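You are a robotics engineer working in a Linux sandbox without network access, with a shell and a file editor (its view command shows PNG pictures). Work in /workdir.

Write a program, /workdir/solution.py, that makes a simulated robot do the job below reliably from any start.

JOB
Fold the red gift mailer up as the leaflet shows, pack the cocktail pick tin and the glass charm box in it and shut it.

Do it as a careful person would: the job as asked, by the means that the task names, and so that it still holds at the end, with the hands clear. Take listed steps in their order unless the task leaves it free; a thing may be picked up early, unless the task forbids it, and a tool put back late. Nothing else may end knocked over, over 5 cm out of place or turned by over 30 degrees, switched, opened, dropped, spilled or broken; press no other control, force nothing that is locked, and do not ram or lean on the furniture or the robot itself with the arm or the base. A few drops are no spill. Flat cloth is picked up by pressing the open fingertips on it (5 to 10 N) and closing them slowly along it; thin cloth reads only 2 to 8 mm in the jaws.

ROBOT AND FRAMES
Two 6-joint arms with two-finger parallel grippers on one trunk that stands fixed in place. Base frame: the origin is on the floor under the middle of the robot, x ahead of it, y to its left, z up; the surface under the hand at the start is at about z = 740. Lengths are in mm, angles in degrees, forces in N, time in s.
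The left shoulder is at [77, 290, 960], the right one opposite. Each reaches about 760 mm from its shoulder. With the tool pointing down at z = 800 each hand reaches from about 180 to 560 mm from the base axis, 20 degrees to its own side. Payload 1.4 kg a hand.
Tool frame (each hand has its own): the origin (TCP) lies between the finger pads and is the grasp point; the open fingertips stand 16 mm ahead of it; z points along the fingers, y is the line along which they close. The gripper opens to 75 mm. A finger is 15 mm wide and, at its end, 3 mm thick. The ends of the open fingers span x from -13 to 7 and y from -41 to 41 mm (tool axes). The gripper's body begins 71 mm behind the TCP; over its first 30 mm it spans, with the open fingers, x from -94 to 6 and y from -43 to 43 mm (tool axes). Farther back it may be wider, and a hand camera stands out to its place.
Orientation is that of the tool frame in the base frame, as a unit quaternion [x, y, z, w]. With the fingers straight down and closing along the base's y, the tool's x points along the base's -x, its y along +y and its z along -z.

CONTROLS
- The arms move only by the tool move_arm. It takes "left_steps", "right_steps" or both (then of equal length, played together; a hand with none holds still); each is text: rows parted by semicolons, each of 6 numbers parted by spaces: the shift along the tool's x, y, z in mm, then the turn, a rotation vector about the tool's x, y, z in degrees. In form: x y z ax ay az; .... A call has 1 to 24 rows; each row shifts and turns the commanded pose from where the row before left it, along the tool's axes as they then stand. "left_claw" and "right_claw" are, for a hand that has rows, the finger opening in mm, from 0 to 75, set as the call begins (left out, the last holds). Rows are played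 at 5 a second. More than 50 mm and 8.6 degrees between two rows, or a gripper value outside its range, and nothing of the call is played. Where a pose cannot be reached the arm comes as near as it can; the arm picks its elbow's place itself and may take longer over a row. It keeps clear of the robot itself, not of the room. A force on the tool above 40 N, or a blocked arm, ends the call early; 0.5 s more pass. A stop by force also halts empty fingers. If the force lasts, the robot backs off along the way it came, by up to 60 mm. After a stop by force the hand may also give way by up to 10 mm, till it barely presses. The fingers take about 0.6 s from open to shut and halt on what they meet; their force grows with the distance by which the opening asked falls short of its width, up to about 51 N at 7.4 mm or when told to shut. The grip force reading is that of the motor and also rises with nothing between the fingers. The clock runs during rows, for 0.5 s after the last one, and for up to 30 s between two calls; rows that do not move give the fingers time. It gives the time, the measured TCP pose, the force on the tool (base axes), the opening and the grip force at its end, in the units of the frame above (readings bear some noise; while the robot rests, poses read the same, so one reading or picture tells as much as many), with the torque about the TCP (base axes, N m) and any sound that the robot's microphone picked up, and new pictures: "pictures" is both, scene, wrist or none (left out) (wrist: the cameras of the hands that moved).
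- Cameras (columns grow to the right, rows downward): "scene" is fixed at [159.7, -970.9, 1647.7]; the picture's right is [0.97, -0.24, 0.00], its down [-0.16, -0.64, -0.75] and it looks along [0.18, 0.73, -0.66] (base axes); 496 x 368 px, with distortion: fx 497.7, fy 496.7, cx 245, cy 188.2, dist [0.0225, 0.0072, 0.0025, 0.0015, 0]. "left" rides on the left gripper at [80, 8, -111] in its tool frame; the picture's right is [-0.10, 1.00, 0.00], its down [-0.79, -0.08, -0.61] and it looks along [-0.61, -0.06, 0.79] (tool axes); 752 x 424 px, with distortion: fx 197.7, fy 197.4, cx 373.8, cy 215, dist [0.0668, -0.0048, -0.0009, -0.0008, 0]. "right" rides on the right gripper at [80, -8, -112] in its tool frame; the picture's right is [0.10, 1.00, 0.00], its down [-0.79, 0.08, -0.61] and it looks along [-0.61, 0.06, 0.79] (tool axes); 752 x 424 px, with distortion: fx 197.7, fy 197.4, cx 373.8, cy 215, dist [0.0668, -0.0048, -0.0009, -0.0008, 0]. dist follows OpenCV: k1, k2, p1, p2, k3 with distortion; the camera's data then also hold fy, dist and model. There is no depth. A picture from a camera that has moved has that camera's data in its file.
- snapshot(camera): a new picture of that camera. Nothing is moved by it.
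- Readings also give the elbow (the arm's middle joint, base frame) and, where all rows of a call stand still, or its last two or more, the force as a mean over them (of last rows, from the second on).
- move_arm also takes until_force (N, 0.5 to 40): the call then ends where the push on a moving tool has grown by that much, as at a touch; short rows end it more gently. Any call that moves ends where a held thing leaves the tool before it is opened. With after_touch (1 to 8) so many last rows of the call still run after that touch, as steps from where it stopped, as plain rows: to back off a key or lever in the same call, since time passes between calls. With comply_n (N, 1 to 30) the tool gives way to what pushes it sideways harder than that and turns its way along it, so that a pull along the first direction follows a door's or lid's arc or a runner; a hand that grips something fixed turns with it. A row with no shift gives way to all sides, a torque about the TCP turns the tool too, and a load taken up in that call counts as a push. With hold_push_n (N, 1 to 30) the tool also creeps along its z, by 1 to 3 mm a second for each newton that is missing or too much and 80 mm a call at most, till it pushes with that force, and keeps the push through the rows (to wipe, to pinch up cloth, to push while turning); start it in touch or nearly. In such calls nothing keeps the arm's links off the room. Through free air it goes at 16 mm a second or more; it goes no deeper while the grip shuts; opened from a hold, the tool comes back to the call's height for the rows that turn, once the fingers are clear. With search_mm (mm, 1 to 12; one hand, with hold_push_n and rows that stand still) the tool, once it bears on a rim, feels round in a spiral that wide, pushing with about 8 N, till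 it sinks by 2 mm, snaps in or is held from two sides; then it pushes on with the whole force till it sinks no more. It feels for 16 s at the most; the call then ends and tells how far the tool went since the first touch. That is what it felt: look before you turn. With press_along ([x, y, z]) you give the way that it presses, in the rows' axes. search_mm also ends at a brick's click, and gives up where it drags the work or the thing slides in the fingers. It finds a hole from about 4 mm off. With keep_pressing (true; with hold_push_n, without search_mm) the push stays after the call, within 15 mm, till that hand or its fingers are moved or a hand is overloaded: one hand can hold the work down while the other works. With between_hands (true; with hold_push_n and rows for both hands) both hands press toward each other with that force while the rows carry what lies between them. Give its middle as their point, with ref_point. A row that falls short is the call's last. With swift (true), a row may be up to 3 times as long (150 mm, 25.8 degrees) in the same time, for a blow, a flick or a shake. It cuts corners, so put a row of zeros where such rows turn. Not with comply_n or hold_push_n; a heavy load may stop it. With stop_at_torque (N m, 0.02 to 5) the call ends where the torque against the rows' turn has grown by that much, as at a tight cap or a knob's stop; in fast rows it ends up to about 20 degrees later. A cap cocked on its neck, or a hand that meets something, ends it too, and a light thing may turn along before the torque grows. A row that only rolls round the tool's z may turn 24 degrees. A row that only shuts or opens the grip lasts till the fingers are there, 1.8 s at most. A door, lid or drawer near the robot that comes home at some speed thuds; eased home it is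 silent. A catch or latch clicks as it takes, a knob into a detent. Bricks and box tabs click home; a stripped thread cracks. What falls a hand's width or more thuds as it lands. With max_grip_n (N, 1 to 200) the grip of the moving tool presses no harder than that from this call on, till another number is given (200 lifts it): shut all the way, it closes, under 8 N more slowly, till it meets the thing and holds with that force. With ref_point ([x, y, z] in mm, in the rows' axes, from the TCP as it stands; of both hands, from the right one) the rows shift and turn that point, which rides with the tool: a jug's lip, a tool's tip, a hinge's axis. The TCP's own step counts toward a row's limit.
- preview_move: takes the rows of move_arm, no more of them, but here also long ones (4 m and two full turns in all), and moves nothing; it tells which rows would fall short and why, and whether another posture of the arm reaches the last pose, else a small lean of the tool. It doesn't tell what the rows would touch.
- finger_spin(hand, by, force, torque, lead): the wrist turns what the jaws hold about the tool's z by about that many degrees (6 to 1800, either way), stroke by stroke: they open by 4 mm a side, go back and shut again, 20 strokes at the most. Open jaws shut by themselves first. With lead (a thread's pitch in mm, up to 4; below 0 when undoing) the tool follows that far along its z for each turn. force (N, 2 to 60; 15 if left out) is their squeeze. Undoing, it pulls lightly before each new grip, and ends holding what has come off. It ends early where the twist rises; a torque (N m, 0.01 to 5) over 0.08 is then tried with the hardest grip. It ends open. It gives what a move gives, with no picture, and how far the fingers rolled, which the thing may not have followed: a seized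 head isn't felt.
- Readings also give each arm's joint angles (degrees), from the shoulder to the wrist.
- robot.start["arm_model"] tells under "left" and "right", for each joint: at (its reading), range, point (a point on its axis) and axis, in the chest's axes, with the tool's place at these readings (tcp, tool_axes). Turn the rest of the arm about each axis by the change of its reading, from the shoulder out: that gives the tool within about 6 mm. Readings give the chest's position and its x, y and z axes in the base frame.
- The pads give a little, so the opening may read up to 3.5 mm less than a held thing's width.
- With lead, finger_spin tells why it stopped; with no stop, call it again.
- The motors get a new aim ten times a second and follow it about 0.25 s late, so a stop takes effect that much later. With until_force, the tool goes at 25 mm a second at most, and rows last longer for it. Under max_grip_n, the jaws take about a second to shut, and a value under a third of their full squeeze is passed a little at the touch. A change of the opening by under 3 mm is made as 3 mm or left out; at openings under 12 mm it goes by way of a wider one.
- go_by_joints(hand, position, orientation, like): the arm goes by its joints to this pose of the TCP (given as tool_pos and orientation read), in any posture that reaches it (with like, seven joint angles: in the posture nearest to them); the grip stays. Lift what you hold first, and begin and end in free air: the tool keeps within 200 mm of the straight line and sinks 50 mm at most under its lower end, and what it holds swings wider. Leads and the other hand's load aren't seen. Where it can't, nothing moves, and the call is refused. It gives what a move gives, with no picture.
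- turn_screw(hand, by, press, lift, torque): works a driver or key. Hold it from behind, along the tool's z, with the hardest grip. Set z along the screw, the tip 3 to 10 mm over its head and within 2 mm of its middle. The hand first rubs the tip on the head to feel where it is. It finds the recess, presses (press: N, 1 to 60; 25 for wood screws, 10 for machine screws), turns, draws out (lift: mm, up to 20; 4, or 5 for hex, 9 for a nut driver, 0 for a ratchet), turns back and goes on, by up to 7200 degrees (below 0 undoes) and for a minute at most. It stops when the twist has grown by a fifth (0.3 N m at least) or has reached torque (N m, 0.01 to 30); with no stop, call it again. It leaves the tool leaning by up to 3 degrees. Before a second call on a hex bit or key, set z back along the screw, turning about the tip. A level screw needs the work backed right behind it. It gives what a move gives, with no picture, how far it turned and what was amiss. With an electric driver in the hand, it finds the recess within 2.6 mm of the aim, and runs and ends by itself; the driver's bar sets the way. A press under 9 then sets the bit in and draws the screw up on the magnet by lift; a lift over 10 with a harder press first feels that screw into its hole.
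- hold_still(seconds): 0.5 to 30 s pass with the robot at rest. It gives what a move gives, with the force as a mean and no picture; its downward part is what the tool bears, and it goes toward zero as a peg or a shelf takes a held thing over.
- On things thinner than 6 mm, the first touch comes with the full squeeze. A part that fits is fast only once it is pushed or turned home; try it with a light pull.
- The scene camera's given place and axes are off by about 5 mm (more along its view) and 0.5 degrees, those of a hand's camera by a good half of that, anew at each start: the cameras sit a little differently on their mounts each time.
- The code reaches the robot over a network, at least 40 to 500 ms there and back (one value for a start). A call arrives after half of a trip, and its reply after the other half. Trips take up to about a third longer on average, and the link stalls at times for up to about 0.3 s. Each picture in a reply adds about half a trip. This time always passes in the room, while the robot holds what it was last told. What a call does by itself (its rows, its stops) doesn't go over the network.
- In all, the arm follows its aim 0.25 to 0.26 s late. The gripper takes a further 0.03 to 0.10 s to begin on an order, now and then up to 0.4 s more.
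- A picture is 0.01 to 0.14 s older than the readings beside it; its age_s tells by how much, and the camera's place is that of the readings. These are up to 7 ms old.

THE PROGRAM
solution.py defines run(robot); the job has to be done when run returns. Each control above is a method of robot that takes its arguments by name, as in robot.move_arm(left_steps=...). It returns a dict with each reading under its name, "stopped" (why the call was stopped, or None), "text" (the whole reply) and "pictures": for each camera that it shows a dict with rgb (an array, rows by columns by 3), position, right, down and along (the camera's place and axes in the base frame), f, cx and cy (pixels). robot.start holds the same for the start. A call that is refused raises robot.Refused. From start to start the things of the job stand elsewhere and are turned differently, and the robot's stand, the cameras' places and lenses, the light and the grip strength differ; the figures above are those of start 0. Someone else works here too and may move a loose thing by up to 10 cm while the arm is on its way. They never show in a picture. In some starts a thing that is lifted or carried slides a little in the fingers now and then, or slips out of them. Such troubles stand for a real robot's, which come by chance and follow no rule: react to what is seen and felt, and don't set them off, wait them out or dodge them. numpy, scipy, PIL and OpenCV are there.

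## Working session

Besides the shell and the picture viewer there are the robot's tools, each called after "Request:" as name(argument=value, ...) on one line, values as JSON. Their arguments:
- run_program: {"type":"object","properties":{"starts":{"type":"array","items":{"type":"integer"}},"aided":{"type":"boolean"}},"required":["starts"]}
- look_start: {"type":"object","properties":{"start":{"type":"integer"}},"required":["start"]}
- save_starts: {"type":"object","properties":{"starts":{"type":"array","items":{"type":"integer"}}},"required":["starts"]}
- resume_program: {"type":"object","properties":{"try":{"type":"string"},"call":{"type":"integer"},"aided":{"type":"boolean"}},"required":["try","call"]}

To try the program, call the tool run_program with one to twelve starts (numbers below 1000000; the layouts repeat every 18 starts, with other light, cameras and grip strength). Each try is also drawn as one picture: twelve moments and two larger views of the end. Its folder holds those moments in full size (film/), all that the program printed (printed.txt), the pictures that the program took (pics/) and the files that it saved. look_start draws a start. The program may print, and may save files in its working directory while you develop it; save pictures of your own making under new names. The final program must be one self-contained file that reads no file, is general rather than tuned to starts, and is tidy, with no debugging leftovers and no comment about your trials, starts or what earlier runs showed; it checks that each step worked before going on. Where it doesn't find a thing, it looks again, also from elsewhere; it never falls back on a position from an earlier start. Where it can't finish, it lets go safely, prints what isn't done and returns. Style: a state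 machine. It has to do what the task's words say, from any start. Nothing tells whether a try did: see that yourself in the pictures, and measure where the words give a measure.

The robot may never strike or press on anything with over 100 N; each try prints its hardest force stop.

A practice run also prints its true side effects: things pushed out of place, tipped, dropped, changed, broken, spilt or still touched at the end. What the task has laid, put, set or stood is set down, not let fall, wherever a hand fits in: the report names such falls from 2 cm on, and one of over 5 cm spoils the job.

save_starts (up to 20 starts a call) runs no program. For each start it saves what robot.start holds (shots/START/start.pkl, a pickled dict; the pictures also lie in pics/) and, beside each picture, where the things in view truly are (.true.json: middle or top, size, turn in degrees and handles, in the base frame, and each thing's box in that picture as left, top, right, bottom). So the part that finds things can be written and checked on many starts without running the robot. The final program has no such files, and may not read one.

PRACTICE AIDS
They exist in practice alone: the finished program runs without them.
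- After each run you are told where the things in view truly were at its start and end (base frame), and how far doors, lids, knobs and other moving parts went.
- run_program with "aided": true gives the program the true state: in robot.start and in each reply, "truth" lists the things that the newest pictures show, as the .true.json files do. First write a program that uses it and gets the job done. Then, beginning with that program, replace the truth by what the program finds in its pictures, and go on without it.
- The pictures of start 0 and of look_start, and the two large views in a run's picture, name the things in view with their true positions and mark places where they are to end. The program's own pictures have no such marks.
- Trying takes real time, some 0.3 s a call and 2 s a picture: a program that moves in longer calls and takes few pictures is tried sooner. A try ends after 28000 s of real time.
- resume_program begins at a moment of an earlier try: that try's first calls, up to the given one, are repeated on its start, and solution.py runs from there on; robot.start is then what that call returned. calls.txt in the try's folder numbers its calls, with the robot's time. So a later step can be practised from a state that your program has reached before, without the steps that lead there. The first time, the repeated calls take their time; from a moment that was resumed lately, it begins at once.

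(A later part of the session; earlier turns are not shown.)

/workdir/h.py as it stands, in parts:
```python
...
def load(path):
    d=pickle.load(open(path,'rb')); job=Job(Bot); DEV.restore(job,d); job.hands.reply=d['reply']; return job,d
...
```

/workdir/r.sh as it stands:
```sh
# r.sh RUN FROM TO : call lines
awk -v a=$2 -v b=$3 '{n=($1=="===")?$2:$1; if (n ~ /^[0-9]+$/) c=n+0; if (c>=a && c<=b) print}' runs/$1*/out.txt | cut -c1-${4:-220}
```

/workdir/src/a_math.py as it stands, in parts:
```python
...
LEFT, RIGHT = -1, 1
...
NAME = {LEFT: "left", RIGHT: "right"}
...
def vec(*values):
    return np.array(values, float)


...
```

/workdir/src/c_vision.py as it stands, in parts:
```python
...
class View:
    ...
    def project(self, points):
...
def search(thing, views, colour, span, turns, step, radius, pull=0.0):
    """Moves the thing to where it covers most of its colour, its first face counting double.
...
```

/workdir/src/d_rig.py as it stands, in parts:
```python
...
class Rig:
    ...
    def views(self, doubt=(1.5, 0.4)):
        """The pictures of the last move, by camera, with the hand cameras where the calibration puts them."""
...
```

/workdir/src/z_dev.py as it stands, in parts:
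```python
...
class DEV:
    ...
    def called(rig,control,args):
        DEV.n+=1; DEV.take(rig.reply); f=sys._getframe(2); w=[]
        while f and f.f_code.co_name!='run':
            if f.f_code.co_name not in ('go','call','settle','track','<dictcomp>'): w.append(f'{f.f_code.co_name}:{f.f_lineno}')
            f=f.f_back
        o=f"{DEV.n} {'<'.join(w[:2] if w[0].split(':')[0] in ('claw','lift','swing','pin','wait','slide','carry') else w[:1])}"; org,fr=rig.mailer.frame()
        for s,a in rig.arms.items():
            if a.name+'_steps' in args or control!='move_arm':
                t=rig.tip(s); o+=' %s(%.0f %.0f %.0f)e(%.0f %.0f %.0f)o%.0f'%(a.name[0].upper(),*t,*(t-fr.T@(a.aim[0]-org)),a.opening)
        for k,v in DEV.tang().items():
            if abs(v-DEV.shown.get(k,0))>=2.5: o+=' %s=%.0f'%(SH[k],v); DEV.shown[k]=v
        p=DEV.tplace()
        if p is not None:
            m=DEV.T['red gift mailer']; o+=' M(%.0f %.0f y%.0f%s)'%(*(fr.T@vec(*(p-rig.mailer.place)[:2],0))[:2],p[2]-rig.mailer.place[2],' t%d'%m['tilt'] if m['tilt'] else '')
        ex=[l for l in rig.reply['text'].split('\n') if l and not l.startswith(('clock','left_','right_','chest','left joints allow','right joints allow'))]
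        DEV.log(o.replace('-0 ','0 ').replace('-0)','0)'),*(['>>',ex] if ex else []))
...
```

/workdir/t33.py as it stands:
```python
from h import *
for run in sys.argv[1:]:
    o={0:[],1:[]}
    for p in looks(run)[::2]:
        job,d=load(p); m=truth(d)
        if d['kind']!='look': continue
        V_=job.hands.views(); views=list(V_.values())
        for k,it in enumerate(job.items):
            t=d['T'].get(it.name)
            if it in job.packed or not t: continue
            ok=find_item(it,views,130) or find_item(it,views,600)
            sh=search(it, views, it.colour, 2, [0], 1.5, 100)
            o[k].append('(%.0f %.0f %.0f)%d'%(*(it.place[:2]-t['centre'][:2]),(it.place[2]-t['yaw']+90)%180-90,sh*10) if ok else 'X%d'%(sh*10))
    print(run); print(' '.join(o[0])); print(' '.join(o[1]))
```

```bash
cd /workdir && sed -i "s/'left joints allow','right joints allow'/'left joints allow','right joints allow','stops so far'/" src/z_dev.py; sh r.sh 087_start20 255 353 260 | sed "s/, 'stops so far.*//; s/>> \['stops so far.*//" | cut -c1-250; grep LOOK runs/087_start20/out.txt | head -20 | cut -c1-120; grep calibration runs/087_start20/out.txt
```

```text
255 hold_by_front_wall:1162 R(54 -54 37)e(2 3 1)o3 M(18 0 y-4)
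256 crease_outer_wall:1205 L(-151 -1 93)e(0 -1 0)o0 low=52 lwt=8 liw=7 M(18 0 y-4)
257 crease_outer_wall:1206 L(-258 -23 111)e(-3 2 1)o0 lwt=1 liw=1 M(18 0 y-4)
258 release_front_wall:1166 R(55 -50 39)e(1 3 2)o3 M(16 4 y-3 t2)
259 claw:731<release_front_wall:1167 R(55 -49 39)e(1 4 2)o24 fw=84 M(17 4 y-3)
260 release_front_wall:1168 R(152 -52 126)e(2 3 1)o24 low=22 M(17 4 y-3)
261 stand_by:876 L(-244 -20 152)e(0 1 2)o75 R(250 -36 151)e(4 4 1)o75 M(17 4 y-3)
  LOOK True est fw=85 bw=72 err [ 1.  14.8  2.7]  
=== 261 lift_outer_walls t=593 real=739 [381.    2.8 -88.3] fw=84 bw=71 lfe=86 lbe=89 low=22 llw=4 rfe=87 rbe=91 row=21
=== 261 lock_side_walls t=593 real=739 [381.    2.8 -88.3] fw=84 bw=71 lfe=86 lbe=89 low=22 llw=4 rfe=87 rbe=91 row=21
262 pinch_front_wall:1151 L(-75 -65 101)e(-1 0 0)o36 M(15 -1 y-3)
263 pinch_front_wall:1153 L(-66 -64 71)e(-2 -1 -2)o36 M(15 -1 y-3)
264 pinch_front_wall:1153 L(-66 -64 71)e(-2 -1 -2)o36 M(15 -1 y-3)
265 pinch_front_wall:1154 L(-53 -60 36)e(-1 -1 -1)o36 M(15 -1 y-3)
266 claw:731<pinch:906 L(-53 -60 36)e(-1 -1 -1)o3 M(15 1 y-3)
267 hold_by_front_wall:1161 L(-53 -56 36)e(0 0 0)o3 fw=90 M(15 0 y-3)
268 hold_by_front_wall:1162 L(-51 -57 35)e(1 0 -1)o3 M(15 0 y-3)
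269 push_back_wall:1177 R(101 135 109)e(-1 -1 -3)o0 M(15 0 y-3)
270 push_back_wall:1179 R(105 91 134)e(3 3 1)o0 bw=85 M(15 0 y-3)
271 push_back_wall:1180 R(228 3 130)e(3 3 0)o0 M(15 0 y-3)
272 take_pictures:776 L(-51 -57 35)e(1 0 -1)o3 R(228 2 129)e(3 2 -1)o0 M(15 0 y-3)
  LOOK True est fw=90 bw=85 err [ 1.5 15.5  3. ]  
273 roll_inner_wall:1215 R(251 -15 31)e(0 1 -2)o0 M(15 -2 y-3)
274 roll_inner_wall:1217 R(203 -16 20)e(1 1 -2)o0 M(15 -2 y-3)
275 roll_inner_wall:1220 R(192 -5 54)e(0 4 0)o0 row=32 M(15 -2 y-3)
276 roll_inner_wall:1220 R(173 -1 78)e(-1 -1 2)o20 row=48 rwt=6 riw=5 M(15 -2 y-3)
277 roll_inner_wall:1220 R(150 0 89)e(-1 0 2)o44 row=67 M(15 -2 y-3)
278 roll_inner_wall:1220 R(124 0 91)e(-2 0 3)o66 row=87 M(15 -2 y-3)
279 roll_inner_wall:1227 R(108 1 88)e(-2 1 1)o66 row=90 rwt=12 riw=10 M(15 -2 y-3)
280 roll_inner_wall:1227 R(96 2 82)e(-3 2 1)o66 rwt=28 riw=13 M(15 -2 y-3)
281 roll_inner_wall:1227 R(87 2 74)e(-1 2 0)o66 rwt=46 M(15 -2 y-3)
282 roll_inner_wall:1227 R(81 2 63)e(3 2 -1)o69 rwt=66 M(15 -2 y-3)
283 roll_inner_wall:1227 R(77 1 49)e(5 1 -1)o66 rwt=88 M(15 -2 y-3)
284 roll_inner_wall:1227 R(71 1 41)e(2 1 1)o58 rbe=95 rwt=94 riw=17 M(15 -2 y-3)
285 roll_inner_wall:1227 R(69 1 33)e(-1 1 2)o49 rbe=91 rwt=98 riw=28 M(15 -2 y-3)
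286 roll_inner_wall:1227 R(74 1 25)e(-2 1 1)o39 riw=44 M(15 -2 y-3)
287 roll_inner_wall:1227 R(79 1 22)e(-3 1 2)o29 riw=57 M(15 -2 y-3)
288 seat_inner_wall:1259 R(84 2 22)e(-1 2 1)o20 rwt=88 riw=76 M(15 -1 y-3)
289 seat_inner_wall:1260 R(88 2 23)e(-1 2 0)o12 rwt=72 riw=103 M(14 -1 y-3)
290 seat_inner_wall:1266 R(88 1 23)e(-1 1 0)o8 riw=111 M(15 -2 y-3)
291 seat_inner_wall:1266 R(88 2 24)e(-1 2 1)o9 riw=108 M(15 -1 y-3)
292 seat_inner_wall:1266 R(88 2 25)e(-1 2 2)o10 rwt=75 M(14 -1 y-3)
293 seat_inner_wall:1267 R(87 3 27)e(-1 1 2)o10 M(14 0 y-3 t1)
294 claw:731<seat_inner_wall:1268 R(86 4 26)e(-2 2 1)o34 riw=103 M(14 -1 y-3)
295 seat_inner_wall:1269 R(171 -25 117)e(1 5 2)o34 rwt=77 M(14 -1 y-3)
296 release_front_wall:1166 L(-53 -58 36)e(-1 0 0)o3 M(14 -1 y-3)
297 claw:731<release_front_wall:1167 L(-52 -56 36)e(0 1 0)o24 M(14 -1 y-3)
298 release_front_wall:1168 L(-152 -52 127)e(-2 3 2)o24 M(14 -1 y-3)
299 stand_by:876 L(-247 -18 151)e(-3 3 1)o75 R(247 -35 150)e(2 3 0)o75 M(14 -1 y-3)
  LOOK True est fw=94 bw=86 err [ 1.7 15.6  3.2]  
=== 299 lock_side_walls t=668 real=884 [383.7   4.6 -87.8] fw=90 bw=84 lfe=86 lbe=89 low=22 llw=3 rfe=90 rbe=90 row=90 rwt=78 riw=102
300 press_rim:1274 R(94 -9 97)e(-1 -1 -1)o0 M(16 -2 y-3)
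301 press_rim:1275 R(87 -8 75)e(0 0 -1)o0 M(16 -2 y-3)
302 press_rim:1276 R(87 -10 65)e(0 -2 -1)o0 rwt=81 riw=98 M(16 -2 y-3) >> ['heard: click, click']
303 lift:769<press_rim:1281 R(86 -6 107)e(-2 4 1)o0 bw=88 M(16 -2 y-3)
304 press_rim:1282 R(193 -16 124)e(3 4 -1)o0 M(16 -2 y-3)
305 stand_by:876 L(-247 -18 151)e(-2 3 1)o75 R(249 -37 150)e(4 3 0)o75 M(16 -2 y-3)
  LOOK True est fw=94 bw=89 err [ 1.7 15.8  3.3]  
=== 305 lock_side_walls t=682 real=900 [383.7   4.8 -87.7] fw=90 bw=88 lfe=86 lbe=89 low=22 llw=3 rfe=90 rbe=90 row=90 rwt=81 riw=98
306 pinch_front_wall:1151 R(73 -47 101)e(-1 2 0)o36 M(16 -2 y-3)
307 pinch_front_wall:1153 R(64 -50 72)e(0 1 -1)o36 M(16 -2 y-3)
308 pinch_front_wall:1154 R(51 -54 37)e(-1 0 0)o36 M(16 -2 y-3)
309 claw:731<pinch:906 R(50 -53 36)e(-2 1 -1)o3 M(16 2 y-4)
310 hold_by_front_wall:1161 R(49 -53 36)e(-1 3 0)o3 M(15 2 y-3 t2)
311 hold_by_front_wall:1162 R(49 -51 37)e(-1 5 1)o3 M(15 2 y-3 t2)
312 push_back_wall:1177 L(-101 20 131)e(1 2 2)o0 M(15 2 y-3 t1)
313 push_back_wall:1179 L(-103 29 131)e(-1 2 -1)o0 llw=1 M(15 2 y-3)
314 push_back_wall:1180 L(-228 3 132)e(-3 3 2)o0 M(15 2 y-3)
315 take_pictures:776 L(-228 3 132)e(-3 3 2)o0 R(49 -51 37)e(-1 5 1)o3 M(15 2 y-3)
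  LOOK True est fw=90 bw=88 err [ 1.8 15.8  3.1]  
316 roll_inner_wall:1215 L(-251 -17 35)e(0 0 2)o0 M(16 -2 y-3)
317 roll_inner_wall:1217 L(-204 -16 21)e(-2 0 -1)o0 M(16 -2 y-3)
318 roll_inner_wall:1220 L(-192 -6 56)e(1 2 2)o0 low=32 M(16 -2 y-3)
319 roll_inner_wall:1220 L(-172 0 78)e(2 0 2)o20 low=48 lwt=6 liw=5 M(16 -2 y-3)
320 roll_inner_wall:1220 L(-150 1 90)e(2 1 2)o44 low=67 M(16 -2 y-3)
321 roll_inner_wall:1220 L(-121 3 92)e(4 3 3)o66 low=88 M(16 -2 y-3)
322 roll_inner_wall:1227 L(-107 2 88)e(3 2 1)o66 low=90 lwt=13 liw=11 M(16 -2 y-3)
323 roll_inner_wall:1227 L(-96 2 83)e(2 2 2)o66 lwt=28 M(16 -2 y-3)
324 roll_inner_wall:1227 L(-87 2 75)e(0 2 1)o66 lwt=45 M(16 -2 y-3)
325 roll_inner_wall:1227 L(-82 2 63)e(-3 2 0)o69 lwt=65 M(16 -2 y-3)
326 roll_inner_wall:1227 L(-76 -2 47)e(-4 -2 -3)o66 lwt=92 M(16 -2 y-3)
327 roll_inner_wall:1227 L(-74 -2 39)e(-5 -2 -1)o58 lwt=100 liw=16 M(16 -2 y-3)
328 roll_inner_wall:1227 L(-69 -1 33)e(2 -1 3)o48 liw=26 llw=3 M(17 0 y-4) >> ['stopped in row 3 (left hand): the held thing left the tool; the commanded pose is now the measured one']
329 roll_inner_wall:1227 L(-68 -2 30)e(3 -2 0)o48 R(51 -56 37)e(0 5 1)o3 M(17 0 y-4)
330 roll_inner_wall:1227 L(-73 0 24)e(3 0 1)o38 liw=43 M(17 0 y-4)
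331 roll_inner_wall:1227 L(-78 1 21)e(3 1 1)o29 liw=57 M(17 0 y-4)
332 seat_inner_wall:1259 L(-84 2 22)e(1 2 1)o18 lwt=82 liw=85 M(17 0 y-4) >> ['stopped in row 5 (left hand): the held thing left the tool; the commanded pose is now the measured one']
333 seat_inner_wall:1259 L(-83 1 22)e(2 1 1)o17 R(51 -56 37)e(0 5 1)o2 lwt=80 liw=89 M(18 0 y-4)
334 seat_inner_wall:1260 L(-90 1 24)e(-1 1 1)o9 lwt=70 liw=110 llw=0 M(16 1 y-3 t1)
335 seat_inner_wall:1266 L(-89 0 22)e(0 0 -1)o8 lwt=74 liw=106 M(16 1 y-3 t1)
336 seat_inner_wall:1266 L(-86 0 21)e(3 0 -2)o9 lwt=78 liw=103 M(16 1 y-3)
337 seat_inner_wall:1266 L(-85 -1 20)e(4 -1 -3)o10 M(16 1 y-3) >> ['heard: click, click']
338 seat_inner_wall:1267 L(-88 -5 17)e(-3 -4 -3)o10 M(16 1 y-3) >> ['left hand out of reach, approached as far as the arm can: row 1 (row 1: the arm would meet the other arm; short by 9.0 mm and 2.0 degrees)']
339 withdraw:887 L(-91 -11 6)e(-3 -6 -11)o30 R(60 -63 27)e(9 -9 -11)o22 liw=99 M(18 2 y-3) 
340 withdraw:887 L(-95 -11 7)e(-5 0 1)o50 R(60 -60 29)e(0 2 2)o43 M(21 2 y-3) 
341 withdraw:895 L(-201 -24 117)e(-1 1 -3)o50 R(201 -56 124)e(1 4 4)o43 M(21 1 y-3) 
342 stand_by:876 L(-246 -18 148)e(-3 2 -2)o75 R(249 -37 153)e(3 3 3)o75 M(21 1 y-3) 
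  LOOK True est fw=93 bw=89 err [ 2.  16.   2.8] fw=93/89 
=== 342 lock_side_walls t=755 real=1064 [392.    1.  -88.2] fw=89 bw=89 lfe=90 lbe=90 low=90 lwt=80 liw=99 rfe=90 rbe=90 row=90 rwt=81 riw=98
343 press_rim:1274 L(-94 -10 96)e(1 -2 -2)o0 M(16 -3 y-3) 
344 press_rim:1275 L(-88 -11 71)e(-1 -3 -5)o0 M(16 -3 y-3) 
345 press_rim:1275 L(-89 -11 72)e(-2 -3 -4)o0 M(16 -3 y-3) 
346 press_rim:1276 L(-90 -13 64)e(-3 -5 -2)o0 lwt=80 M(16 -2 y-3) 
347 press_rim:1280 L(-88 -13 65)e(2 0 0)o0 M(16 -3 y-3) 
348 press_rim:1280 L(-87 -14 65)e(1 -1 0)o0 M(16 -3 y-3) 
349 press_rim:1280 L(-85 -14 63)e(2 -1 -1)o0 lwt=85 liw=95 M(16 -3 y-3) 
350 lift:769<press_rim:1281 L(-85 -12 106)e(0 3 2)o0 M(17 -3 y-3) 
351 press_rim:1282 L(-193 -17 126)e(-3 3 1)o0 M(17 -3 y-3) 
352 stand_by:876 L(-249 -21 149)e(-4 2 -1)o75 R(247 -35 153)e(3 3 3)o75 M(17 -3 y-3) 
  LOOK True est fw=93 bw=90 err [ 2.1 16.4  2.8] lwt=80/85 liw=99/94 
=== 352 lock_side_walls t=777 real=1091 [392.1   0.4 -88.2] fw=89 bw=89 lfe=90 lbe=90 low=90 lwt=85 liw=94 rfe=90 rbe=90 row=90 rwt=81 riw=98
353 press_rim:1274 L(-94 -10 97)e(1 -2 -1)o0 M(16 -3 y-3) 
  LOOK True est  err [0.1 6.1 2. ]  
  LOOK True est  err [0.1 5.9 2. ]  
  LOOK True est  err [0.1 4.8 1.6]  
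  LOOK True est  err [ 1.1 10.6  2.4]  
  LOOK True est bw=31 err [ 1.2 10.3  2.6]  
  LOOK True est bw=28 err [ 1.5 12.8  2.7]  
  LOOK True est bw=86 err [ 0.8 13.4  3.5]  
  LOOK True est bw=80 err [ 0.7 15.3  3. ]  
  LOOK True est bw=71 err [-1.8 15.5  2.9]  base 23/23
  LOOK True est fw=46 bw=70 err [ 1.  15.6  3. ]  
  LOOK True est fw=87 bw=70 err [ 0.8 15.3  3.3]  
  LOOK True est fw=88 bw=70 err [ 0.5 15.2  3.3]  
  LOOK True est fw=88 bw=70 err [ 0.8 15.5  3.3]  
  LOOK True est fw=86 bw=70 err [ 0.1 15.5  3.3]  
  LOOK True est fw=85 bw=70 err [ 0.1 15.1  3.3]  
  LOOK True est fw=85 bw=70 err [ 0.2 15.2  3.1]  
  LOOK True est fw=85 bw=72 err [ 1.  14.8  2.7]  
  LOOK True est fw=90 bw=85 err [ 1.5 15.5  3. ]  
  LOOK True est fw=94 bw=86 err [ 1.7 15.6  3.2]  
  LOOK True est fw=94 bw=89 err [ 1.7 15.8  3.3]  
calibration [-1.7  0.6 -1.   3.7 -0.7 -0.4 -1.5  0.7  1.   0.   0.  -0.1] [ 1.2 -0.4 -0.7 -2.9  0.   3.2  1.8 -0.6 -0.4  0.1  0.   0.1] [10.3 16.6  1.8] [1.4 3.  1.4 2. ]
calibration [-3.1  0.2  0.2  3.1 -0.6 -0.9 -0.1 -0.  -1.1  0.2 -0.   0. ] [ 2.3 -0.1 -0.3 -3.7  0.1  3.5 -1.7 -0.8 -1.9  0.  -0.1  0.1] [1.9 6.9 0.8] [1.3 1.7 3.5 3.4 2.8 2.6 1.5 3.2 2.2 3.  1.9 1.8 2.6 3.6]
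```

```bash
cd /workdir && grep -E '^ *(336|337|338|339|340)\b' runs/087_start20/calls.txt | cut -c1-900; grep -l 'out of reach' runs/*/out.txt | tail -12; grep -h 'out of reach' runs/08*/out.txt | cut -c1-330 | tail -12
```

```text
336 743.5 s move_arm
337 745.3 s move_arm
338 746.3 s move_arm
339 747.3 s move_arm
340 748.8 s move_arm
runs/006_start10/out.txt
runs/019_start10/out.txt
runs/057_start10/out.txt
runs/066_start10/out.txt
runs/082_start13/out.txt
runs/083_start10/out.txt
runs/083_start13/out.txt
runs/083_start5/out.txt
runs/084_start13/out.txt
runs/085_start13/out.txt
runs/087_start20/out.txt
runs/087_start23/out.txt
445 tuck_flap:1408 L(-160 98 120)e(-165 27 69)o0 R(147 -85 165)e(155 15 28)o0 fw=89 l=48 tf=20 low=90 lwt=81 liw=99 llw=88 row=90 rwt=81 riw=98 rlw=88 M(7 7 y-2) >> ['left hand out of reach, approached as far as the arm can: row 9 (row 9: joint 4 at its end (1 is at the shoulder); short by 10.0 mm and 4.0 degrees)']
447 withdraw:885 L(-158 105 119)e(42 -2 -24)o20 R(158 -82 183)e(-42 2 -12)o20 M(7 7 y-2) >> ['left hand out of reach, approached as far as the arm can: row 1 (row 1: joint 4 at its end (1 is at the shoulder); short by 18.0 mm and 0.0 degrees)']
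449 tuck_flap:1408 L(-166 96 120)e(-171 25 69)o0 R(146 -85 170)e(154 15 34)o0 M(7 6 y-2) >> ['left hand out of reach, approached as far as the arm can: row 9 (row 9: joint 4 at its end (1 is at the shoulder); short by 10.0 mm and 4.0 degrees)']
451 withdraw:885 L(-165 92 114)e(35 -3 -26)o20 R(157 -82 187)e(-43 1 -12)o20 M(7 6 y-2) >> ['left hand out of reach, approached as far as the arm can: row 1 (row 1: joint 4 at its end (1 is at the shoulder); short by 16.0 mm and 0.0 degrees)']
453 tuck_flap:1408 L(-167 98 122)e(-172 27 71)o0 R(146 -83 171)e(154 17 35)o0 M(7 6 y-2) >> ['left hand out of reach, approached as far as the arm can: row 9 (row 9: joint 4 at its end (1 is at the shoulder); short by 11.0 mm and 4.0 degrees)']
455 withdraw:885 L(-166 98 117)e(34 -3 -28)o20 R(159 -80 188)e(-41 0 -13)o20 M(7 6 y-2) >> ['left hand out of reach, approached as far as the arm can: row 1 (row 1: joint 4 at its end (1 is at the shoulder); short by 19.0 mm and 0.0 degrees)']
457 tuck_flap:1408 L(-165 97 118)e(-170 26 67)o0 R(131 -91 171)e(139 9 35)o0 M(7 6 y-2) >> ['left hand out of reach, approached as far as the arm can: row 10 (row 10: joint 4 at its end (1 is at the shoulder); short by 10.0 mm and 3.0 degrees)']
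459 withdraw:885 L(-164 98 115)e(36 -2 -25)o20 R(145 -87 189)e(-55 2 -12)o20 M(7 6 y-2) >> ['left hand out of reach, approached as far as the arm can: row 1 (row 1: joint 4 at its end (1 is at the shoulder); short by 19.0 mm and 0.0 degrees)']
461 tuck_flap:1408 L(-166 99 119)e(-171 28 68)o0 R(133 -93 172)e(141 7 36)o0 M(7 6 y-2) >> ['left hand out of reach, approached as far as the arm can: row 10 (row 10: joint 4 at its end (1 is at the shoulder); short by 10.0 mm and 3.0 degrees)']
463 withdraw:885 L(-166 99 116)e(34 0 -25)o20 R(145 -89 190)e(-55 2 -12)o20 M(7 6 y-2) >> ['left hand out of reach, approached as far as the arm can: row 1 (row 1: joint 4 at its end (1 is at the shoulder); short by 16.0 mm and 0.0 degrees)']
338 seat_inner_wall:1267 L(-88 -5 17)e(-3 -4 -3)o10 M(16 1 y-3) >> ['left hand out of reach, approached as far as the arm can: row 1 (row 1: the arm would meet the other arm; short by 9.0 mm and 2.0 degrees)']
303 claw:731<seat_inner_wall:1268 R(90 8 28)e(0 4 5)o34 M(2 12 y0) >> ["right hand out of reach, approached as far as the arm can: row 1 (row 1: the arm can't take that pose from this posture; short by 0.0 mm and 4.0 degrees)"]
```

```bash
cd /workdir && cat > t34.py <<'E'
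from h import *
job,d=load('runs/087_start25/look_397.pkl'); V_=job.hands.views(); it=job.items[1]; print(it.place, d['T'][it.name]['centre'])
ims=[]
for k,v in V_.items():
    img=d['reply']['pictures'][NAME.get(k,k)]['rgb'][...,::-1].copy(); c=v.project(vec(*d['T'][it.name]['centre'])); print(k,c)
    if k==LEFT: continue
    s=5; M=np.array([[s,0,250-s*c[0]],[0,s,200-s*c[1]]])
    e=np.uint8(np.clip(v.evidence['blue'],0,1)*255)
    ims.append(np.vstack([cv2.warpAffine(x,M,(500,400)) for x in (img,cv2.cvtColor(e,cv2.COLOR_GRAY2BGR))]))
    print(img[int(c[1])-2:int(c[1])+3,int(c[0])-2:int(c[0])+3].reshape(-1,3).mean(0)[::-1])
cv2.imwrite('v/a.png',np.hstack(ims))
print(search(it,list(V_.values()),'blue',130,range(-90,90,15),5,100),it.place)
E
python3 t34.py; python3 t33.py 087_start25
```

```text
[ 395.  -350.5   93. ] [396.0, -355.0, 750.0]
scene [408.  255.1]
[115.6 122.3 149.3]
1 [137.1  88.4]
[197.8 196.9 207.6]
-1 [255.3 166.5]
0.7512965126643105 [ 395.  -350.5   93. ]
087_start25
(-8 -8 1)6 X2 X2 (-8 -35 32)4 (-12 -40 41)4 (-6 -40 33)4 (-7 -41 33)5 (-6 -40 33)4 (-6 -39 33)5 (-12 -38 33)5 (-6 -40 39)5 (-6 -39 39)4 X1 X1 X1 X1 X1 X1
(-6 -2 5)6 (-4 0 5)6 (-0 7 7)6 (-2 2 -1)7 (-1 2 5)7 (-1 3 -1)8 (-1 3 1)8 (-1 2 -1)8 (-1 4 0)8 (-1 4 1)8 (0 3 0)8 (0 3 2)8 (0 2 2)8 (0 3 2)7 (0 4 2)7 (0 2 2)8 (0 3 2)8 (0 4 2)8
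```

```bash
cd /workdir && n=$(grep -m1 -E '=== [0-9]+ tuck_wings' runs/087_start18/out.txt | cut -d' ' -f2); sh r.sh 087_start18 $n $((n+62)) 200 | sed 's/lfe=90 lbe=90 low=90//; s/rfe=90 rbe=90 row=90//'; grep -E 'LOOK|===' runs/087_start18/out.txt | tail -12 | cut -c1-170
```

```text
404 stand_by:876 L(-247 -24 151)e(-5 5 1)o75 R(250 -27 149)e(2 4 -1)o75 M(4 -5 y0)
  LOOK True est fw=92 bw=89 err [4.7 3.8 0.2]  
=== 404 pack t=853 real=1177 [398.7   7.8 -89.8] fw=89 bw=89  lwt=82 liw=98  rwt=80 riw=99
=== 404 pack t=853 real=1177 [398.7   7.8 -89.8] fw=89 bw=89  lwt=82 liw=98  rwt=80 riw=99
=== 404 tuck_wings t=853 real=1177 [398.7   7.8 -89.8] fw=89 bw=89  lwt=82 liw=98  rwt=80 riw=99
405 crack_flap:1365 R(88 60 248)e(-1 0 0)o44 M(4 -5 y0)
406 crack_flap:1366 R(40 58 196)e(0 -1 -3)o44 M(4 -5 y0)
407 crack_flap:1366 R(39 59 198)e(-1 0 -2)o44 M(4 -5 y0)
408 claw:731<pinch:906 R(39 62 198)e(-1 2 -2)o2 M(3 -4 y0)
409 crack_flap:1368 R(41 64 198)e(1 6 -1)o2 l=-4 tf=7 M(3 -5 y-1)
410 claw:731<crack_flap:1370 R(40 64 198)e(0 5 -1)o44 l=-1 tf=14 M(3 -5 y-1)
411 crack_flap:1371 R(181 23 213)e(1 3 3)o44 M(3 -5 y-1)
412 stand_by:876 L(-246 -23 151)e(-4 6 1)o75 R(250 -27 150)e(2 4 0)o75 M(3 -5 y-1)
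  LOOK True est fw=92 bw=89 tf=14 err [4.5 3.3 0.5]  
=== 412 tuck_wings t=875 real=1202 [398.5   8.3 -90.5] fw=89 bw=89 tf=14  lwt=82 liw=98  rwt=80 riw=99
413 tuck_wings:1384 L(-148 62 174)e(1 3 0)o36 R(147 61 177)e(-3 2 2)o36 M(3 -5 y-1)
414 tuck_wings:1386 L(-118 62 135)e(3 4 1)o36 R(119 58 138)e(-1 0 3)o36 M(3 -5 y-1)
415 claw:731<pinch:906 L(-118 61 131)e(2 3 -3)o2 R(120 58 135)e(0 0 1)o2 rlw=0 M(2 -3 y-1)
416 tuck_wings:1388 L(-83 -10 109)e(0 9 21)o2 R(81 -9 111)e(-2 10 23)o2 bw=91 l=26 tf=11 llw=86 rlw=91 M(4 -2 y1)
417 tuck_wings:1388 L(-81 -18 92)e(2 1 4)o2 R(80 -18 93)e(-3 1 5)o2 l=41 M(3 -1 y1)
418 tuck_wings:1392 R(83 -19 92)e(0 0 4)o2 M(3 -1 y1)
419 claw:731<tuck_wings:1393 R(83 -20 90)e(0 -1 1)o20 rlw=88 M(3 -1 y1)
420 tuck_wings:1394 R(58 -34 203)e(-4 1 2)o20 M(3 -1 y1)
421 tuck_wings:1397 R(8 -34 166)e(-4 1 3)o0 M(3 -1 y1)
422 tuck_wings:1398 L(-83 -18 91)e(0 0 3)o2 M(3 -1 y1)
423 claw:731<tuck_wings:1399 L(-84 -19 89)e(-1 0 1)o20 tf=17 M(3 -1 y0)
424 tuck_wings:1400 L(-191 21 136)e(-1 1 1)o20 l=39 M(3 -1 y0)
425 tuck_wings:1403 R(7 -71 98)e(-5 3 4)o0 l=71 tf=23 M(3 -1 y0)
426 tuck_wings:1404 R(169 -66 180)e(-1 4 5)o0 l=49 M(3 -1 y0)
427 stand_by:876 L(-244 -30 150)e(-2 2 0)o75 R(250 -23 148)e(2 5 -2)o75 M(3 -1 y0)
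  LOOK True est fw=92 bw=92 l=48 tf=20 err [5.3 2.8 0.7]  
=== 427 tuck_wings t=920 real=1279 [403.3   7.8 -89.3] fw=89 bw=91 l=49 tf=20  lwt=82 liw=98 llw=88  rwt=80 riw=99 rlw=88
=== 427 shut_lid t=920 real=1279 [403.3   7.8 -89.3] fw=89 bw=91 l=49 tf=20  lwt=82 liw=98 llw=88  rwt=80 riw=99 rlw=88
428 tuck_flap:1422 L(7 78 53)e(2 5 2)o0 R(-11 -102 138)e(-3 -1 2)o0 M(3 -5 y-1)
429 tuck_flap:1424 L(6 65 51)e(1 2 0)o0 R(-11 -87 138)e(-3 -1 3)o0 M(3 -3 y-1)
430 tuck_flap:1428 L(5 61 51)e(0 -2 0)o0 R(-10 -90 128)e(-2 -1 3)o0 tf=30 M(3 -2 y-1)
431 tuck_flap:1428 L(5 62 51)e(0 -1 0)o0 R(-10 -90 113)e(-2 -2 1)o0 tf=45 M(3 -2 y-1)
432 tuck_flap:1428 L(6 63 51)e(1 0 0)o0 R(-9 -80 100)e(-1 4 1)o0 tf=64 M(3 -2 y-1 t2)
433 tuck_flap:1428 L(5 63 51)e(0 0 0)o0 R(-9 -71 88)e(-1 3 1)o0 tf=78 M(3 -2 y-1 t2)
434 tuck_flap:1428 L(5 63 52)e(0 0 1)o0 R(-7 -60 74)e(1 0 -1)o0 tf=94 M(3 -1 y0 t1)
435 tuck_flap:1430 L(5 64 51)e(0 1 0)o0 R(-12 -102 118)e(-4 2 5)o0 tf=47 M(3 -1 y0)
436 tuck_flap:1433 R(3 -95 180)e(-2 0 5)o0 M(3 -1 y0)
437 tuck_flap:1434 R(2 -21 167)e(-2 4 4)o58 M(3 -1 y0)
438 tuck_flap:1440 L(6 62 52)e(1 -1 1)o0 R(-1 -20 152)e(-1 4 5)o58 tf=52 M(3 -3 y0)
439 tuck_flap:1440 L(6 62 53)e(1 -1 2)o0 R(1 -17 144)e(1 3 5)o58 tf=70 M(3 -3 y0)
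440 tuck_flap:1440 L(6 62 53)e(1 -1 2)o0 R(0 -19 129)e(0 -5 -3)o58 l=53 tf=86 M(3 -3 y0)
441 tuck_flap:1440 L(7 67 53)e(2 4 2)o0 R(-4 -14 125)e(-4 -6 -1)o58 tf=88 M(0 3 y-3)
442 tuck_flap:1440 L(7 68 52)e(2 5 1)o0 R(-6 -11 122)e(-6 -4 1)o58 l=56 tf=96 M(-1 5 y-4)
443 tuck_flap:1440 L(6 70 52)e(1 7 1)o0 R(-6 -12 115)e(-6 -1 3)o58 l=60 tf=103 M(-2 6 y-4)
444 tuck_flap:1440 L(7 70 52)e(2 7 1)o0 R(-4 -15 102)e(-4 -1 -2)o58 M(-2 6 y-3)
445 tuck_flap:1440 L(6 67 52)e(1 4 1)o0 R(4 -16 89)e(4 2 -6)o58 tf=113 M(1 3 y-1)
446 tuck_flap:1440 L(3 61 52)e(-2 -2 1)o0 R(9 -16 83)e(9 5 -3)o58 tf=120 M(2 -3 y2)
447 tuck_flap:1443 L(6 66 56)e(1 3 5)o0 R(11 -20 81)e(1 4 2)o75 tf=111 M(2 -6 y3)
448 tuck_flap:1445 L(-172 62 134)e(-2 2 -1)o0 M(2 -6 y3)
449 push_lid_home:1452 R(4 -39 80)e(0 15 18)o75 tf=100 M(1 -19 y1)
450 lift:769<push_lid_home:1459 R(2 -33 161)e(-2 6 11)o75 l=47 tf=63 M(0 -15 y1)
451 stand_by:876 L(-245 -26 152)e(-3 5 2)o75 R(249 -32 152)e(1 4 2)o75 M(0 -15 y1)
  LOOK True est fw=91 bw=91 l=48 tf=64 err [5.8 3.1 0.6]  
=== 451 shut_lid t=962 real=1339 [393.8  11.1 -87.4] fw=90 bw=91 l=47 tf=63  lwt=82 liw=98 llw=88  rwt=80 riw=99 rlw=88
452 tuck_flap:1422 L(6 77 56)e(1 4 5)o0 R(-13 -97 99)e(-5 0 0)o0 M(3 -6 y-1)
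453 tuck_flap:1424 L(6 65 51)e(1 2 0)o0 R(-12 -83 100)e(-4 1 1)o0 M(2 -3 y-1)
454 tuck_flap:1428 L(7 58 52)e(2 -5 1)o0 R(-11 -62 93)e(-3 12 5)o0 l=38 tf=94 M(2 -7 y-1)
455 tuck_flap:1428 L(7 58 52)e(2 -5 1)o0 R(-11 -52 81)e(-3 9 6)o0 tf=108 M(2 -7 y-1)
456 tuck_flap:1430 L(7 61 52)e(2 -2 1)o0 R(-13 -99 120)e(-5 4 5)o0 tf=63 M(2 -7 y-1)
457 tuck_flap:1433 R(2 -95 179)e(-3 0 4)o0 M(2 -7 y-1)
458 tuck_flap:1434 R(1 -21 169)e(-3 4 6)o58 M(2 -7 y-1)
459 tuck_flap:1440 L(7 58 53)e(2 -5 2)o0 R(-2 -20 153)e(-2 4 5)o58 tf=78 M(2 -7 y-1)
460 tuck_flap:1440 L(7 58 53)e(2 -5 2)o0 R(0 -14 145)e(0 6 6)o59 tf=94 M(2 -7 y-1)
461 tuck_flap:1440 L(6 58 53)e(1 -5 2)o0 R(0 -12 133)e(0 2 1)o59 l=42 tf=108 M(2 -7 y-1)
462 tuck_flap:1440 L(7 60 54)e(2 -3 3)o0 R(1 -10 123)e(1 -1 -3)o59 tf=116 M(3 -5 y-1)
463 tuck_flap:1440 L(7 60 54)e(2 -3 3)o0 R(1 -8 121)e(1 -1 1)o59 tf=119 M(3 -5 y-1)
464 tuck_flap:1440 L(6 61 53)e(1 -2 2)o0 R(-2 -6 115)e(-2 4 3)o59 tf=125 M(3 -4 y0)
465 tuck_flap:1440 L(6 62 53)e(1 -1 2)o0 R(4 -13 99)e(4 1 -5)o59 tf=115 M(4 -4 y0)
466 tuck_flap:1440 L(6 61 52)e(1 -2 1)o0 R(3 -10 99)e(3 8 4)o56 l=38 M(3 -5 y0)
=== 427 tuck_wings t=920 real=1279 [403.3   7.8 -89.3] fw=89 bw=91 l=49 tf=20 lfe=90 lbe=90 low=90 lwt=82 liw=98 llw=88 rfe=90 rbe=90 row=90 rwt=80 riw=99 rlw=88
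=== 427 shut_lid t=920 real=1279 [403.3   7.8 -89.3] fw=89 bw=91 l=49 tf=20 lfe=90 lbe=90 low=90 lwt=82 liw=98 llw=88 rfe=90 rbe=90 row=90 rwt=80 riw=99 rlw=88
  LOOK True est fw=91 bw=91 l=48 tf=64 err [5.8 3.1 0.6]  
=== 451 shut_lid t=962 real=1339 [393.8  11.1 -87.4] fw=90 bw=91 l=47 tf=63 lfe=90 lbe=90 low=90 lwt=82 liw=98 llw=88 rfe=90 rbe=90 row=90 rwt=80 riw=99 rlw=88
  LOOK True est fw=92 bw=91 l=24 tf=65 err [4.6 3.4 0.6] llw=88/83 rlw=88/83 
=== 472 shut_lid t=1002 real=1394 [390.6  20.4 -89.4] fw=90 bw=91 l=24 tf=61 lfe=90 lbe=90 low=90 lwt=82 liw=98 llw=83 rfe=90 rbe=90 row=90 rwt=80 riw=99 rlw=83
  LOOK True est fw=92 bw=85 l=24 tf=65 err [5.5 2.9 0.1] l=24/16 tf=65/58 llw=88/60 rlw=88/56 
=== 493 shut_lid t=1048 real=1450 [359.5   9.9 -84.9] fw=90 bw=91 l=16 tf=58 lfe=90 lbe=90 low=90 lwt=84 liw=96 llw=60 rfe=90 rbe=90 row=90 rwt=84 riw=95 rlw=56
  LOOK True est fw=92 bw=90 l=24 tf=65 err [5.5 2.9 0.1] tf=65/54 lwt=80/95 llw=88/46 rwt=80/95 riw=99/84 rlw=88/45 
=== 514 shut_lid t=1090 real=1509 [ 390.5  -57.1 -109.9] fw=90 bw=90 l=24 tf=54 lfe=90 lbe=90 low=90 lwt=95 liw=84 llw=46 rfe=90 rbe=90 row=90 rwt=95 riw=84 rlw=45
  LOOK True est fw=92 bw=90 l=24 tf=65 err [6.2 2.4 0.3] tf=65/54 lwt=80/95 liw=99/84 llw=88/46 rwt=80/95 riw=99/84 rlw=88/45 
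=== 517 shut_lid t=1097 real=1517 [ 391.2  -57.6 -109.7] fw=90 bw=90 l=24 tf=54 lfe=90 lbe=90 low=90 lwt=95 liw=84 llw=46 rfe=90 rbe=90 row=90 rwt=95 riw=84 rlw=45
```

```bash
cd /workdir && for s in 19 22 23 24 27 28 29; do echo "## $s: $(grep -E '^===' runs/087_start$s/out.txt | awk '{print $3}' | uniq -c | awk '{printf "%s*%s ", $2, $1}')"; grep -E 'tuck_flap|push_lid' runs/087_start$s/out.txt | grep -oE ' (l|tf)=[0-9]+' | tr -d '\n'; echo; grep LOOK runs/087_start$s/out.txt | tail -1; done
```

```text
## 19: find_blank*1 calibrate*3 lift_back_wall*2 crease_back_wall*3 lift_front_wall*3 crease_front_wall*2 fold_ears*5 lift_outer_walls*3 lock_side_walls*4 pack*5 tuck_wings*3 shut_lid*2 
 tf=30 tf=46 tf=66 l=48 tf=80 tf=97 l=44 tf=49 tf=68 l=47 tf=85 l=51 tf=95 tf=99 tf=106 l=55 tf=113 l=63 tf=108 tf=111 l=69 tf=104 l=86 tf=94 l=91 tf=88
  LOOK True [393.2   7.5 -90.1] fw=90 bw=92 l=87 tf=88 lfe=88 lbe=88 low=90 lwt=80 liw=99 llw=88 rfe=88 rbe=88 row=90 rwt=80 riw=99 rlw=88
## 22: find_blank*1 calibrate*3 lift_back_wall*2 crease_back_wall*4 lift_front_wall*3 crease_front_wall*2 fold_ears*5 lift_outer_walls*3 lock_side_walls*3 pack*5 tuck_wings*3 shut_lid*2 
 tf=29 tf=44 tf=61 tf=75 tf=91 tf=45 tf=52 tf=72 tf=85 l=55 tf=91 tf=99 tf=111 l=64 tf=108 l=67 l=70 tf=103 l=87 tf=92 l=91 tf=88
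  LOOK True [402.6   0.9 -93.7] fw=91 bw=92 l=91 tf=88 lfe=88 lbe=88 low=90 lwt=80 liw=99 llw=88 rfe=88 rbe=88 row=90 rwt=80 riw=99 rlw=88
## 23: find_blank*1 calibrate*3 lift_back_wall*2 crease_back_wall*4 lift_front_wall*3 crease_front_wall*2 fold_ears*5 lift_outer_walls*3 lock_side_walls*3 pack*5 tuck_wings*3 shut_lid*2 
 tf=32 tf=48 tf=67 tf=80 l=44 tf=99 tf=49 tf=61 l=47 tf=82 l=53 tf=94 tf=99 tf=107 l=57 tf=116 l=65 tf=112 l=69 tf=104 l=87 tf=93 l=91 tf=88
  LOOK True [407.6  14.2 -91. ] fw=90 bw=90 l=85 tf=88 lfe=88 lbe=88 low=90 lwt=80 liw=99 llw=88 rfe=88 rbe=88 row=90 rwt=80 riw=99 rlw=88
## 24: find_blank*1 calibrate*4 lift_back_wall*2 crease_back_wall*4 lift_front_wall*3 crease_front_wall*2 fold_ears*5 lift_outer_walls*3 lock_side_walls*5 pack*5 tuck_wings*3 shut_lid*2 
 tf=31 tf=47 tf=61 tf=74 l=47 tf=91 tf=45 tf=51 tf=70 l=50 tf=83 l=53 tf=98 tf=109 l=56 tf=114 l=64 tf=111 l=68 tf=104 l=86 tf=93 l=91 tf=88
  LOOK True [411.3  -5.  -91.2] fw=90 bw=92 l=86 tf=88 lfe=88 lbe=88 low=90 lwt=80 liw=99 llw=88 rfe=88 rbe=88 row=90 rwt=80 riw=99 rlw=88
## 27: find_blank*1 calibrate*4 lift_back_wall*2 crease_back_wall*4 lift_front_wall*3 crease_front_wall*2 fold_ears*5 lift_outer_walls*3 lock_side_walls*3 pack*5 tuck_wings*3 shut_lid*2 
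 tf=30 tf=46 tf=59 tf=73 tf=90 tf=45 tf=50 tf=70 tf=83 l=53 tf=92 tf=104 l=56 tf=111 l=64 l=68 tf=108 tf=104 l=86 tf=93 l=91 tf=88
  LOOK True [422.1  12.2 -90.5] fw=90 bw=92 l=86 tf=88 lfe=88 lbe=88 low=90 lwt=80 liw=99 llw=88 rfe=88 rbe=88 row=90 rwt=80 riw=99 rlw=88
## 28: find_blank*1 calibrate*5 lift_back_wall*3 crease_back_wall*3 lift_front_wall*3 crease_front_wall*2 fold_ears*5 lift_outer_walls*3 lock_side_walls*4 pack*5 tuck_wings*3 shut_lid*2 
 tf=31 tf=46 tf=65 l=46 tf=81 tf=99 tf=49 tf=60 tf=79 l=53 tf=92 l=56 tf=96 tf=102 tf=105 l=67 l=72 tf=103 l=88 tf=92 l=91 tf=88
  LOOK True [408.4   6.2 -87. ] fw=89 bw=91 l=91 tf=88 lfe=88 lbe=88 low=90 lwt=80 liw=99 llw=88 rfe=88 rbe=88 row=90 rwt=80 riw=99 rlw=88
## 29: find_blank*1 calibrate*5 lift_back_wall*2 crease_back_wall*3 lift_front_wall*3 crease_front_wall*2 fold_ears*5 lift_outer_walls*3 lock_side_walls*3 pack*6 tuck_wings*3 shut_lid*2 
 tf=30 tf=46 tf=64 tf=77 l=47 tf=94 tf=47 tf=53 tf=72 l=55 tf=85 tf=90 l=58 tf=104 tf=109 l=67 tf=104 l=71 l=76 tf=100 l=88 tf=92 l=91 tf=88
  LOOK True [402.5   1.7 -85.7] fw=90 bw=91 l=91 tf=88 lfe=88 lbe=88 low=90 lwt=80 liw=99 llw=88 rfe=88 rbe=88 row=90 rwt=80 riw=99 rlw=88
```

```bash
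cd /workdir && cat > jumps.py <<'E'
import sys,re,glob
for f in sorted(glob.glob('runs/'+sys.argv[1]+'*/out.txt')):
    prev=None; out=[]
    for l in open(f):
        if 'LOOK' in l: prev=None
        m=re.search(r'M\((-?\d+) (-?\d+) y(-?\d+)',l)
        if m:
            c=[int(x) for x in m.groups()]
            if prev and (max(abs(c[0]-prev[0]),abs(c[1]-prev[1]))>16 or abs(c[2]-prev[2])>7): out.append(' '.join(l.split()[:2])+str([a-b for a,b in zip(c,prev)]))
            prev=c
    print(f.split('/')[1],out)
E
python3 jumps.py 087 | cut -c1-600; sh r.sh 087_start29 1 22 140; cat > t34.py <<'E'
from h import *
rows=[]
for p in sys.argv[2:]:
    r,n=p.split(':'); job,d=load(f"runs/{r.replace('_','_start')}/look_{n}.pkl"); V_=job.hands.views(); it=job.items[int(sys.argv[1])]; ims=[]
    for k,v in V_.items():
        img=d['reply']['pictures'][NAME.get(k,k)]['rgb'][...,::-1].copy(); c=v.project(vec(*d['T'][it.name]['centre']))
        s=3; M=np.array([[s,0,110-s*c[0]],[0,s,100-s*c[1]]])
        e=np.uint8(np.clip(v.evidence[it.colour],0,1)*255)
        ims.append(np.hstack([cv2.warpAffine(x,M,(220,200)) for x in (img,cv2.cvtColor(e,cv2.COLOR_GRAY2BGR))]))
    rows.append(np.hstack(ims))
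cv2.imwrite('v/a.png',np.vstack(rows))
E
ls runs/087_start25/look_* | head -30 | tr '\n' ' '
```

```text
087_start18 ['491 push_lid_home:1452[2, -21, -2]', '514 stand_by:876[69, 55, -29]']
087_start19 []
087_start20 ['2 stand_by:876[17, -9, -2]']
087_start21 []
087_start22 []
087_start23 []
087_start24 []
087_start25 []
087_start26 []
087_start27 []
087_start28 []
087_start29 []
1 stand_by:876 L(-187 -63 151)e(2 -3 1)o75 R(297 15 147)e(2 -1 -3)o75 M(-4 -5 y0)
  sight left 0.98 [ 16.4 -10.3  -4. ] [ 0.7 -3.  -2.5]
  sight right 0.99 [11.7 -7.3 -1.5] [ 0.9 -2.2  2.4]
calibration [ 0.7 -1.5  1.5 -1.8  0.2 -1.5 -1.4 -1.2  2.6 -0.2 -0.2  0.1] [ 0.6 -0.2 -0.3  0.2 -0.6 -2.6 -0.2  1.   0.1  0.1 -0.3 -0.1] [-11
2 stand_by:876 L(-184 -59 151)e(2 -1 1)o75 R(298 11 150)e(0 -4 0)o75 M(1 9 y0)
  LOOK True est  err [-8.7  2.8  0.4]  
=== 2 calibrate t=5 real=9 [334.3 130.8 -98.6] 
3 pick:1302 R(375 76 85)e(1 -1 0)o75 M(1 9 y0)
  item glass charm box [ 357. -253.   49.] err [-6.  3.] 1
4 pick:1309 R(378 81 33)e(2 1 -1)o75 M(1 9 y0)
5 pick:1309 R(379 77 31)e(3 -3 -3)o75 M(1 9 y0)
6 pick:1310 R(377 79 18)e(1 -1 12)o75 M(1 9 y0)
7 pick:1310 R(377 79 18)e(1 -1 12)o75 M(1 9 y0)
8 claw:731<pick:1311 R(378 77 0)e(1 -3 -6)o0 M(1 9 y0)
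9 withdraw:887 L(-183 -60 151)e(1 -1 0)o75 R(381 85 -1)e(3 8 0)o20 M(1 9 y0)
10 withdraw:895 L(-207 -62 187)e(-1 1 3)o75 R(381 91 111)e(0 6 -9)o20 M(1 9 y0)
11 stand_by:876 L(-185 -60 152)e(1 -1 2)o75 R(297 15 142)e(-1 0 -8)o75 M(1 9 y0)
  LOOK True est  err [-8.6  2.5  0.4]  
=== 11 calibrate t=24 real=26 [334.4 130.5 -98.6] 
12 pick:1302 R(387 8 79)e(-3 -1 -6)o75 M(1 9 y0)
  item glass charm box [ 285.  -261.5   55. ] err [-5.   1.5] -1
13 pick:1309 R(393 8 27)e(-2 -2 -7)o75 M(1 9 y0)
14 pick:1309 R(396 8 27)e(1 -2 -7)o75 M(1 9 y0)
15 pick:1310 R(397 9 2)e(2 -1 -4)o75 M(1 9 y0)
16 pick:1310 R(397 8 3)e(2 -2 -3)o75 M(1 9 y0)
17 claw:731<pick:1311 R(397 8 3)e(2 -2 -3)o51 M(1 9 y0)
18 carry:1321<park:1339 R(467 140 20)e(2 3 3)o51 M(1 9 y0)
19 set_down:1327 R(468 140 17)e(2 3 3)o51 M(1 9 y0)
20 set_down:1327 R(467 138 14)e(2 1 0)o51 M(1 9 y0)
21 carry:1321<set_down:1328 R(467 133 2)e(2 -3 -1)o51 M(1 9 y0)
22 set_down:1329 R(467 133 2)e(0 0 0)o51 M(1 9 y0)
runs/087_start25/look_110.pkl runs/087_start25/look_116.pkl runs/087_start25/look_136.pkl runs/087_start25/look_148.pkl runs/087_start25/look_150.pkl runs/087_start25/look_16.pkl runs/087_start25/look_164.pkl runs/087_start25/look_189.pkl runs/087_start25/look_2.pkl runs/087_start25/look_208.pkl runs/087_start25/look_227.pkl runs/087_start25/look_243.pkl runs/087_start25/look_259.pkl runs/087_start25/look_27.pkl runs/087_start25/look_278.pkl runs/087_start25/look_297.pkl runs/087_start25/look_308.pkl runs/087_start25/look_335.pkl runs/087_start25/look_343.pkl runs/087_start25/look_354.pkl runs/087_start25/look_37.pkl runs/087_start25/look_381.pkl runs/087_start25/look_397.pkl runs/087_start25/look_402.pkl runs/087_start25/look_407.pkl runs/087_start25/look_412.pkl runs/087_start25/look_417.pkl runs/087_start25/look_422.pkl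 runs/087_start25/look_427.pkl runs/087_start25/look_432.pkl 
```

```bash
cd /workdir && python3 t34.py 0 087_25:2 087_25:150 087_25:397 087_19:$(ls runs/087_start19/look_* | grep -oE '[0-9]+.pkl' | sort -n | tail -6 | head -1 | cut -d. -f1) 087_26:2; python3 t33.py 087_start18 087_start19 087_start20 087_start21 087_start22 087_start23 087_start24 087_start26 087_start27 087_start28 087_start29 | sed -E 's/\([^)]*\)//g' | paste - - - 
```

```text
087_start18	7 7 6 7 7 7 7 7 8 7 7 6	9 9 9 9 9 9 9 9 9 9 9 9
087_start19	7 7 7 7 7 7 7 7 7 5	9 8 5 9 8 9 9 9 9 8
087_start20	8 8 8 8 8 7 8 8 7 7 7	8 8 8 7 8 8 8 8 8 8 8
087_start21	7 6 6 6 7 7 7 7 7 7 7 7 7	7 8 8 8 8 8 8 8 8 8 8 8 8
087_start22	7 6 6 6 7 6 7 7 7 5	6 6 6 6 6 7 7 6 6 7
087_start23	8 7 6 7 7 8 7 7 7 7	8 8 8 9 9 9 9 9 9 9
087_start24	7 8 8 8 8 8 8 8 8 8 8	7 6 6 7 6 7 6 6 5 7 7 8
087_start26	6 5 4 5 X4 6 6 6 6 6 6 6 6	8 8 9 9 9 9 8 9 9 9 8 9 8
087_start27	7 8 8 7 7 6 6 6 5 5 6	5 7 7 7 7 7 7 7 6 8 7 8
087_start28	7 7 7 7 7 8 8 8 8 8 7 8	7 8 7 7 7 8 8 8 8 8 8 8 9
087_start29	8 7 8 7 7 8 8 8 7 7 8 6	9 7 8 8 8 9 9 9 9 8 9 9Traceback (most recent call last):
  File "/workdir/t34.py", line 11, in <module>
    cv2.imwrite('v/a.png',np.vstack(rows))
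                          ~~~~~~~~~^^^^^^
    return _nx.concatenate(arrs, 0, dtype=dtype, casting=casting)
           ~~~~~~~~~~~~~~~^^^^^^^^^^^^^^^^^^^^^^^^^^^^^^^^^^^^^^^
ValueError: all the input array dimensions except for the concatenation axis must match exactly, but along dimension 1, the array at index 0 has size 1320 and the array at index 1 has size 880
```

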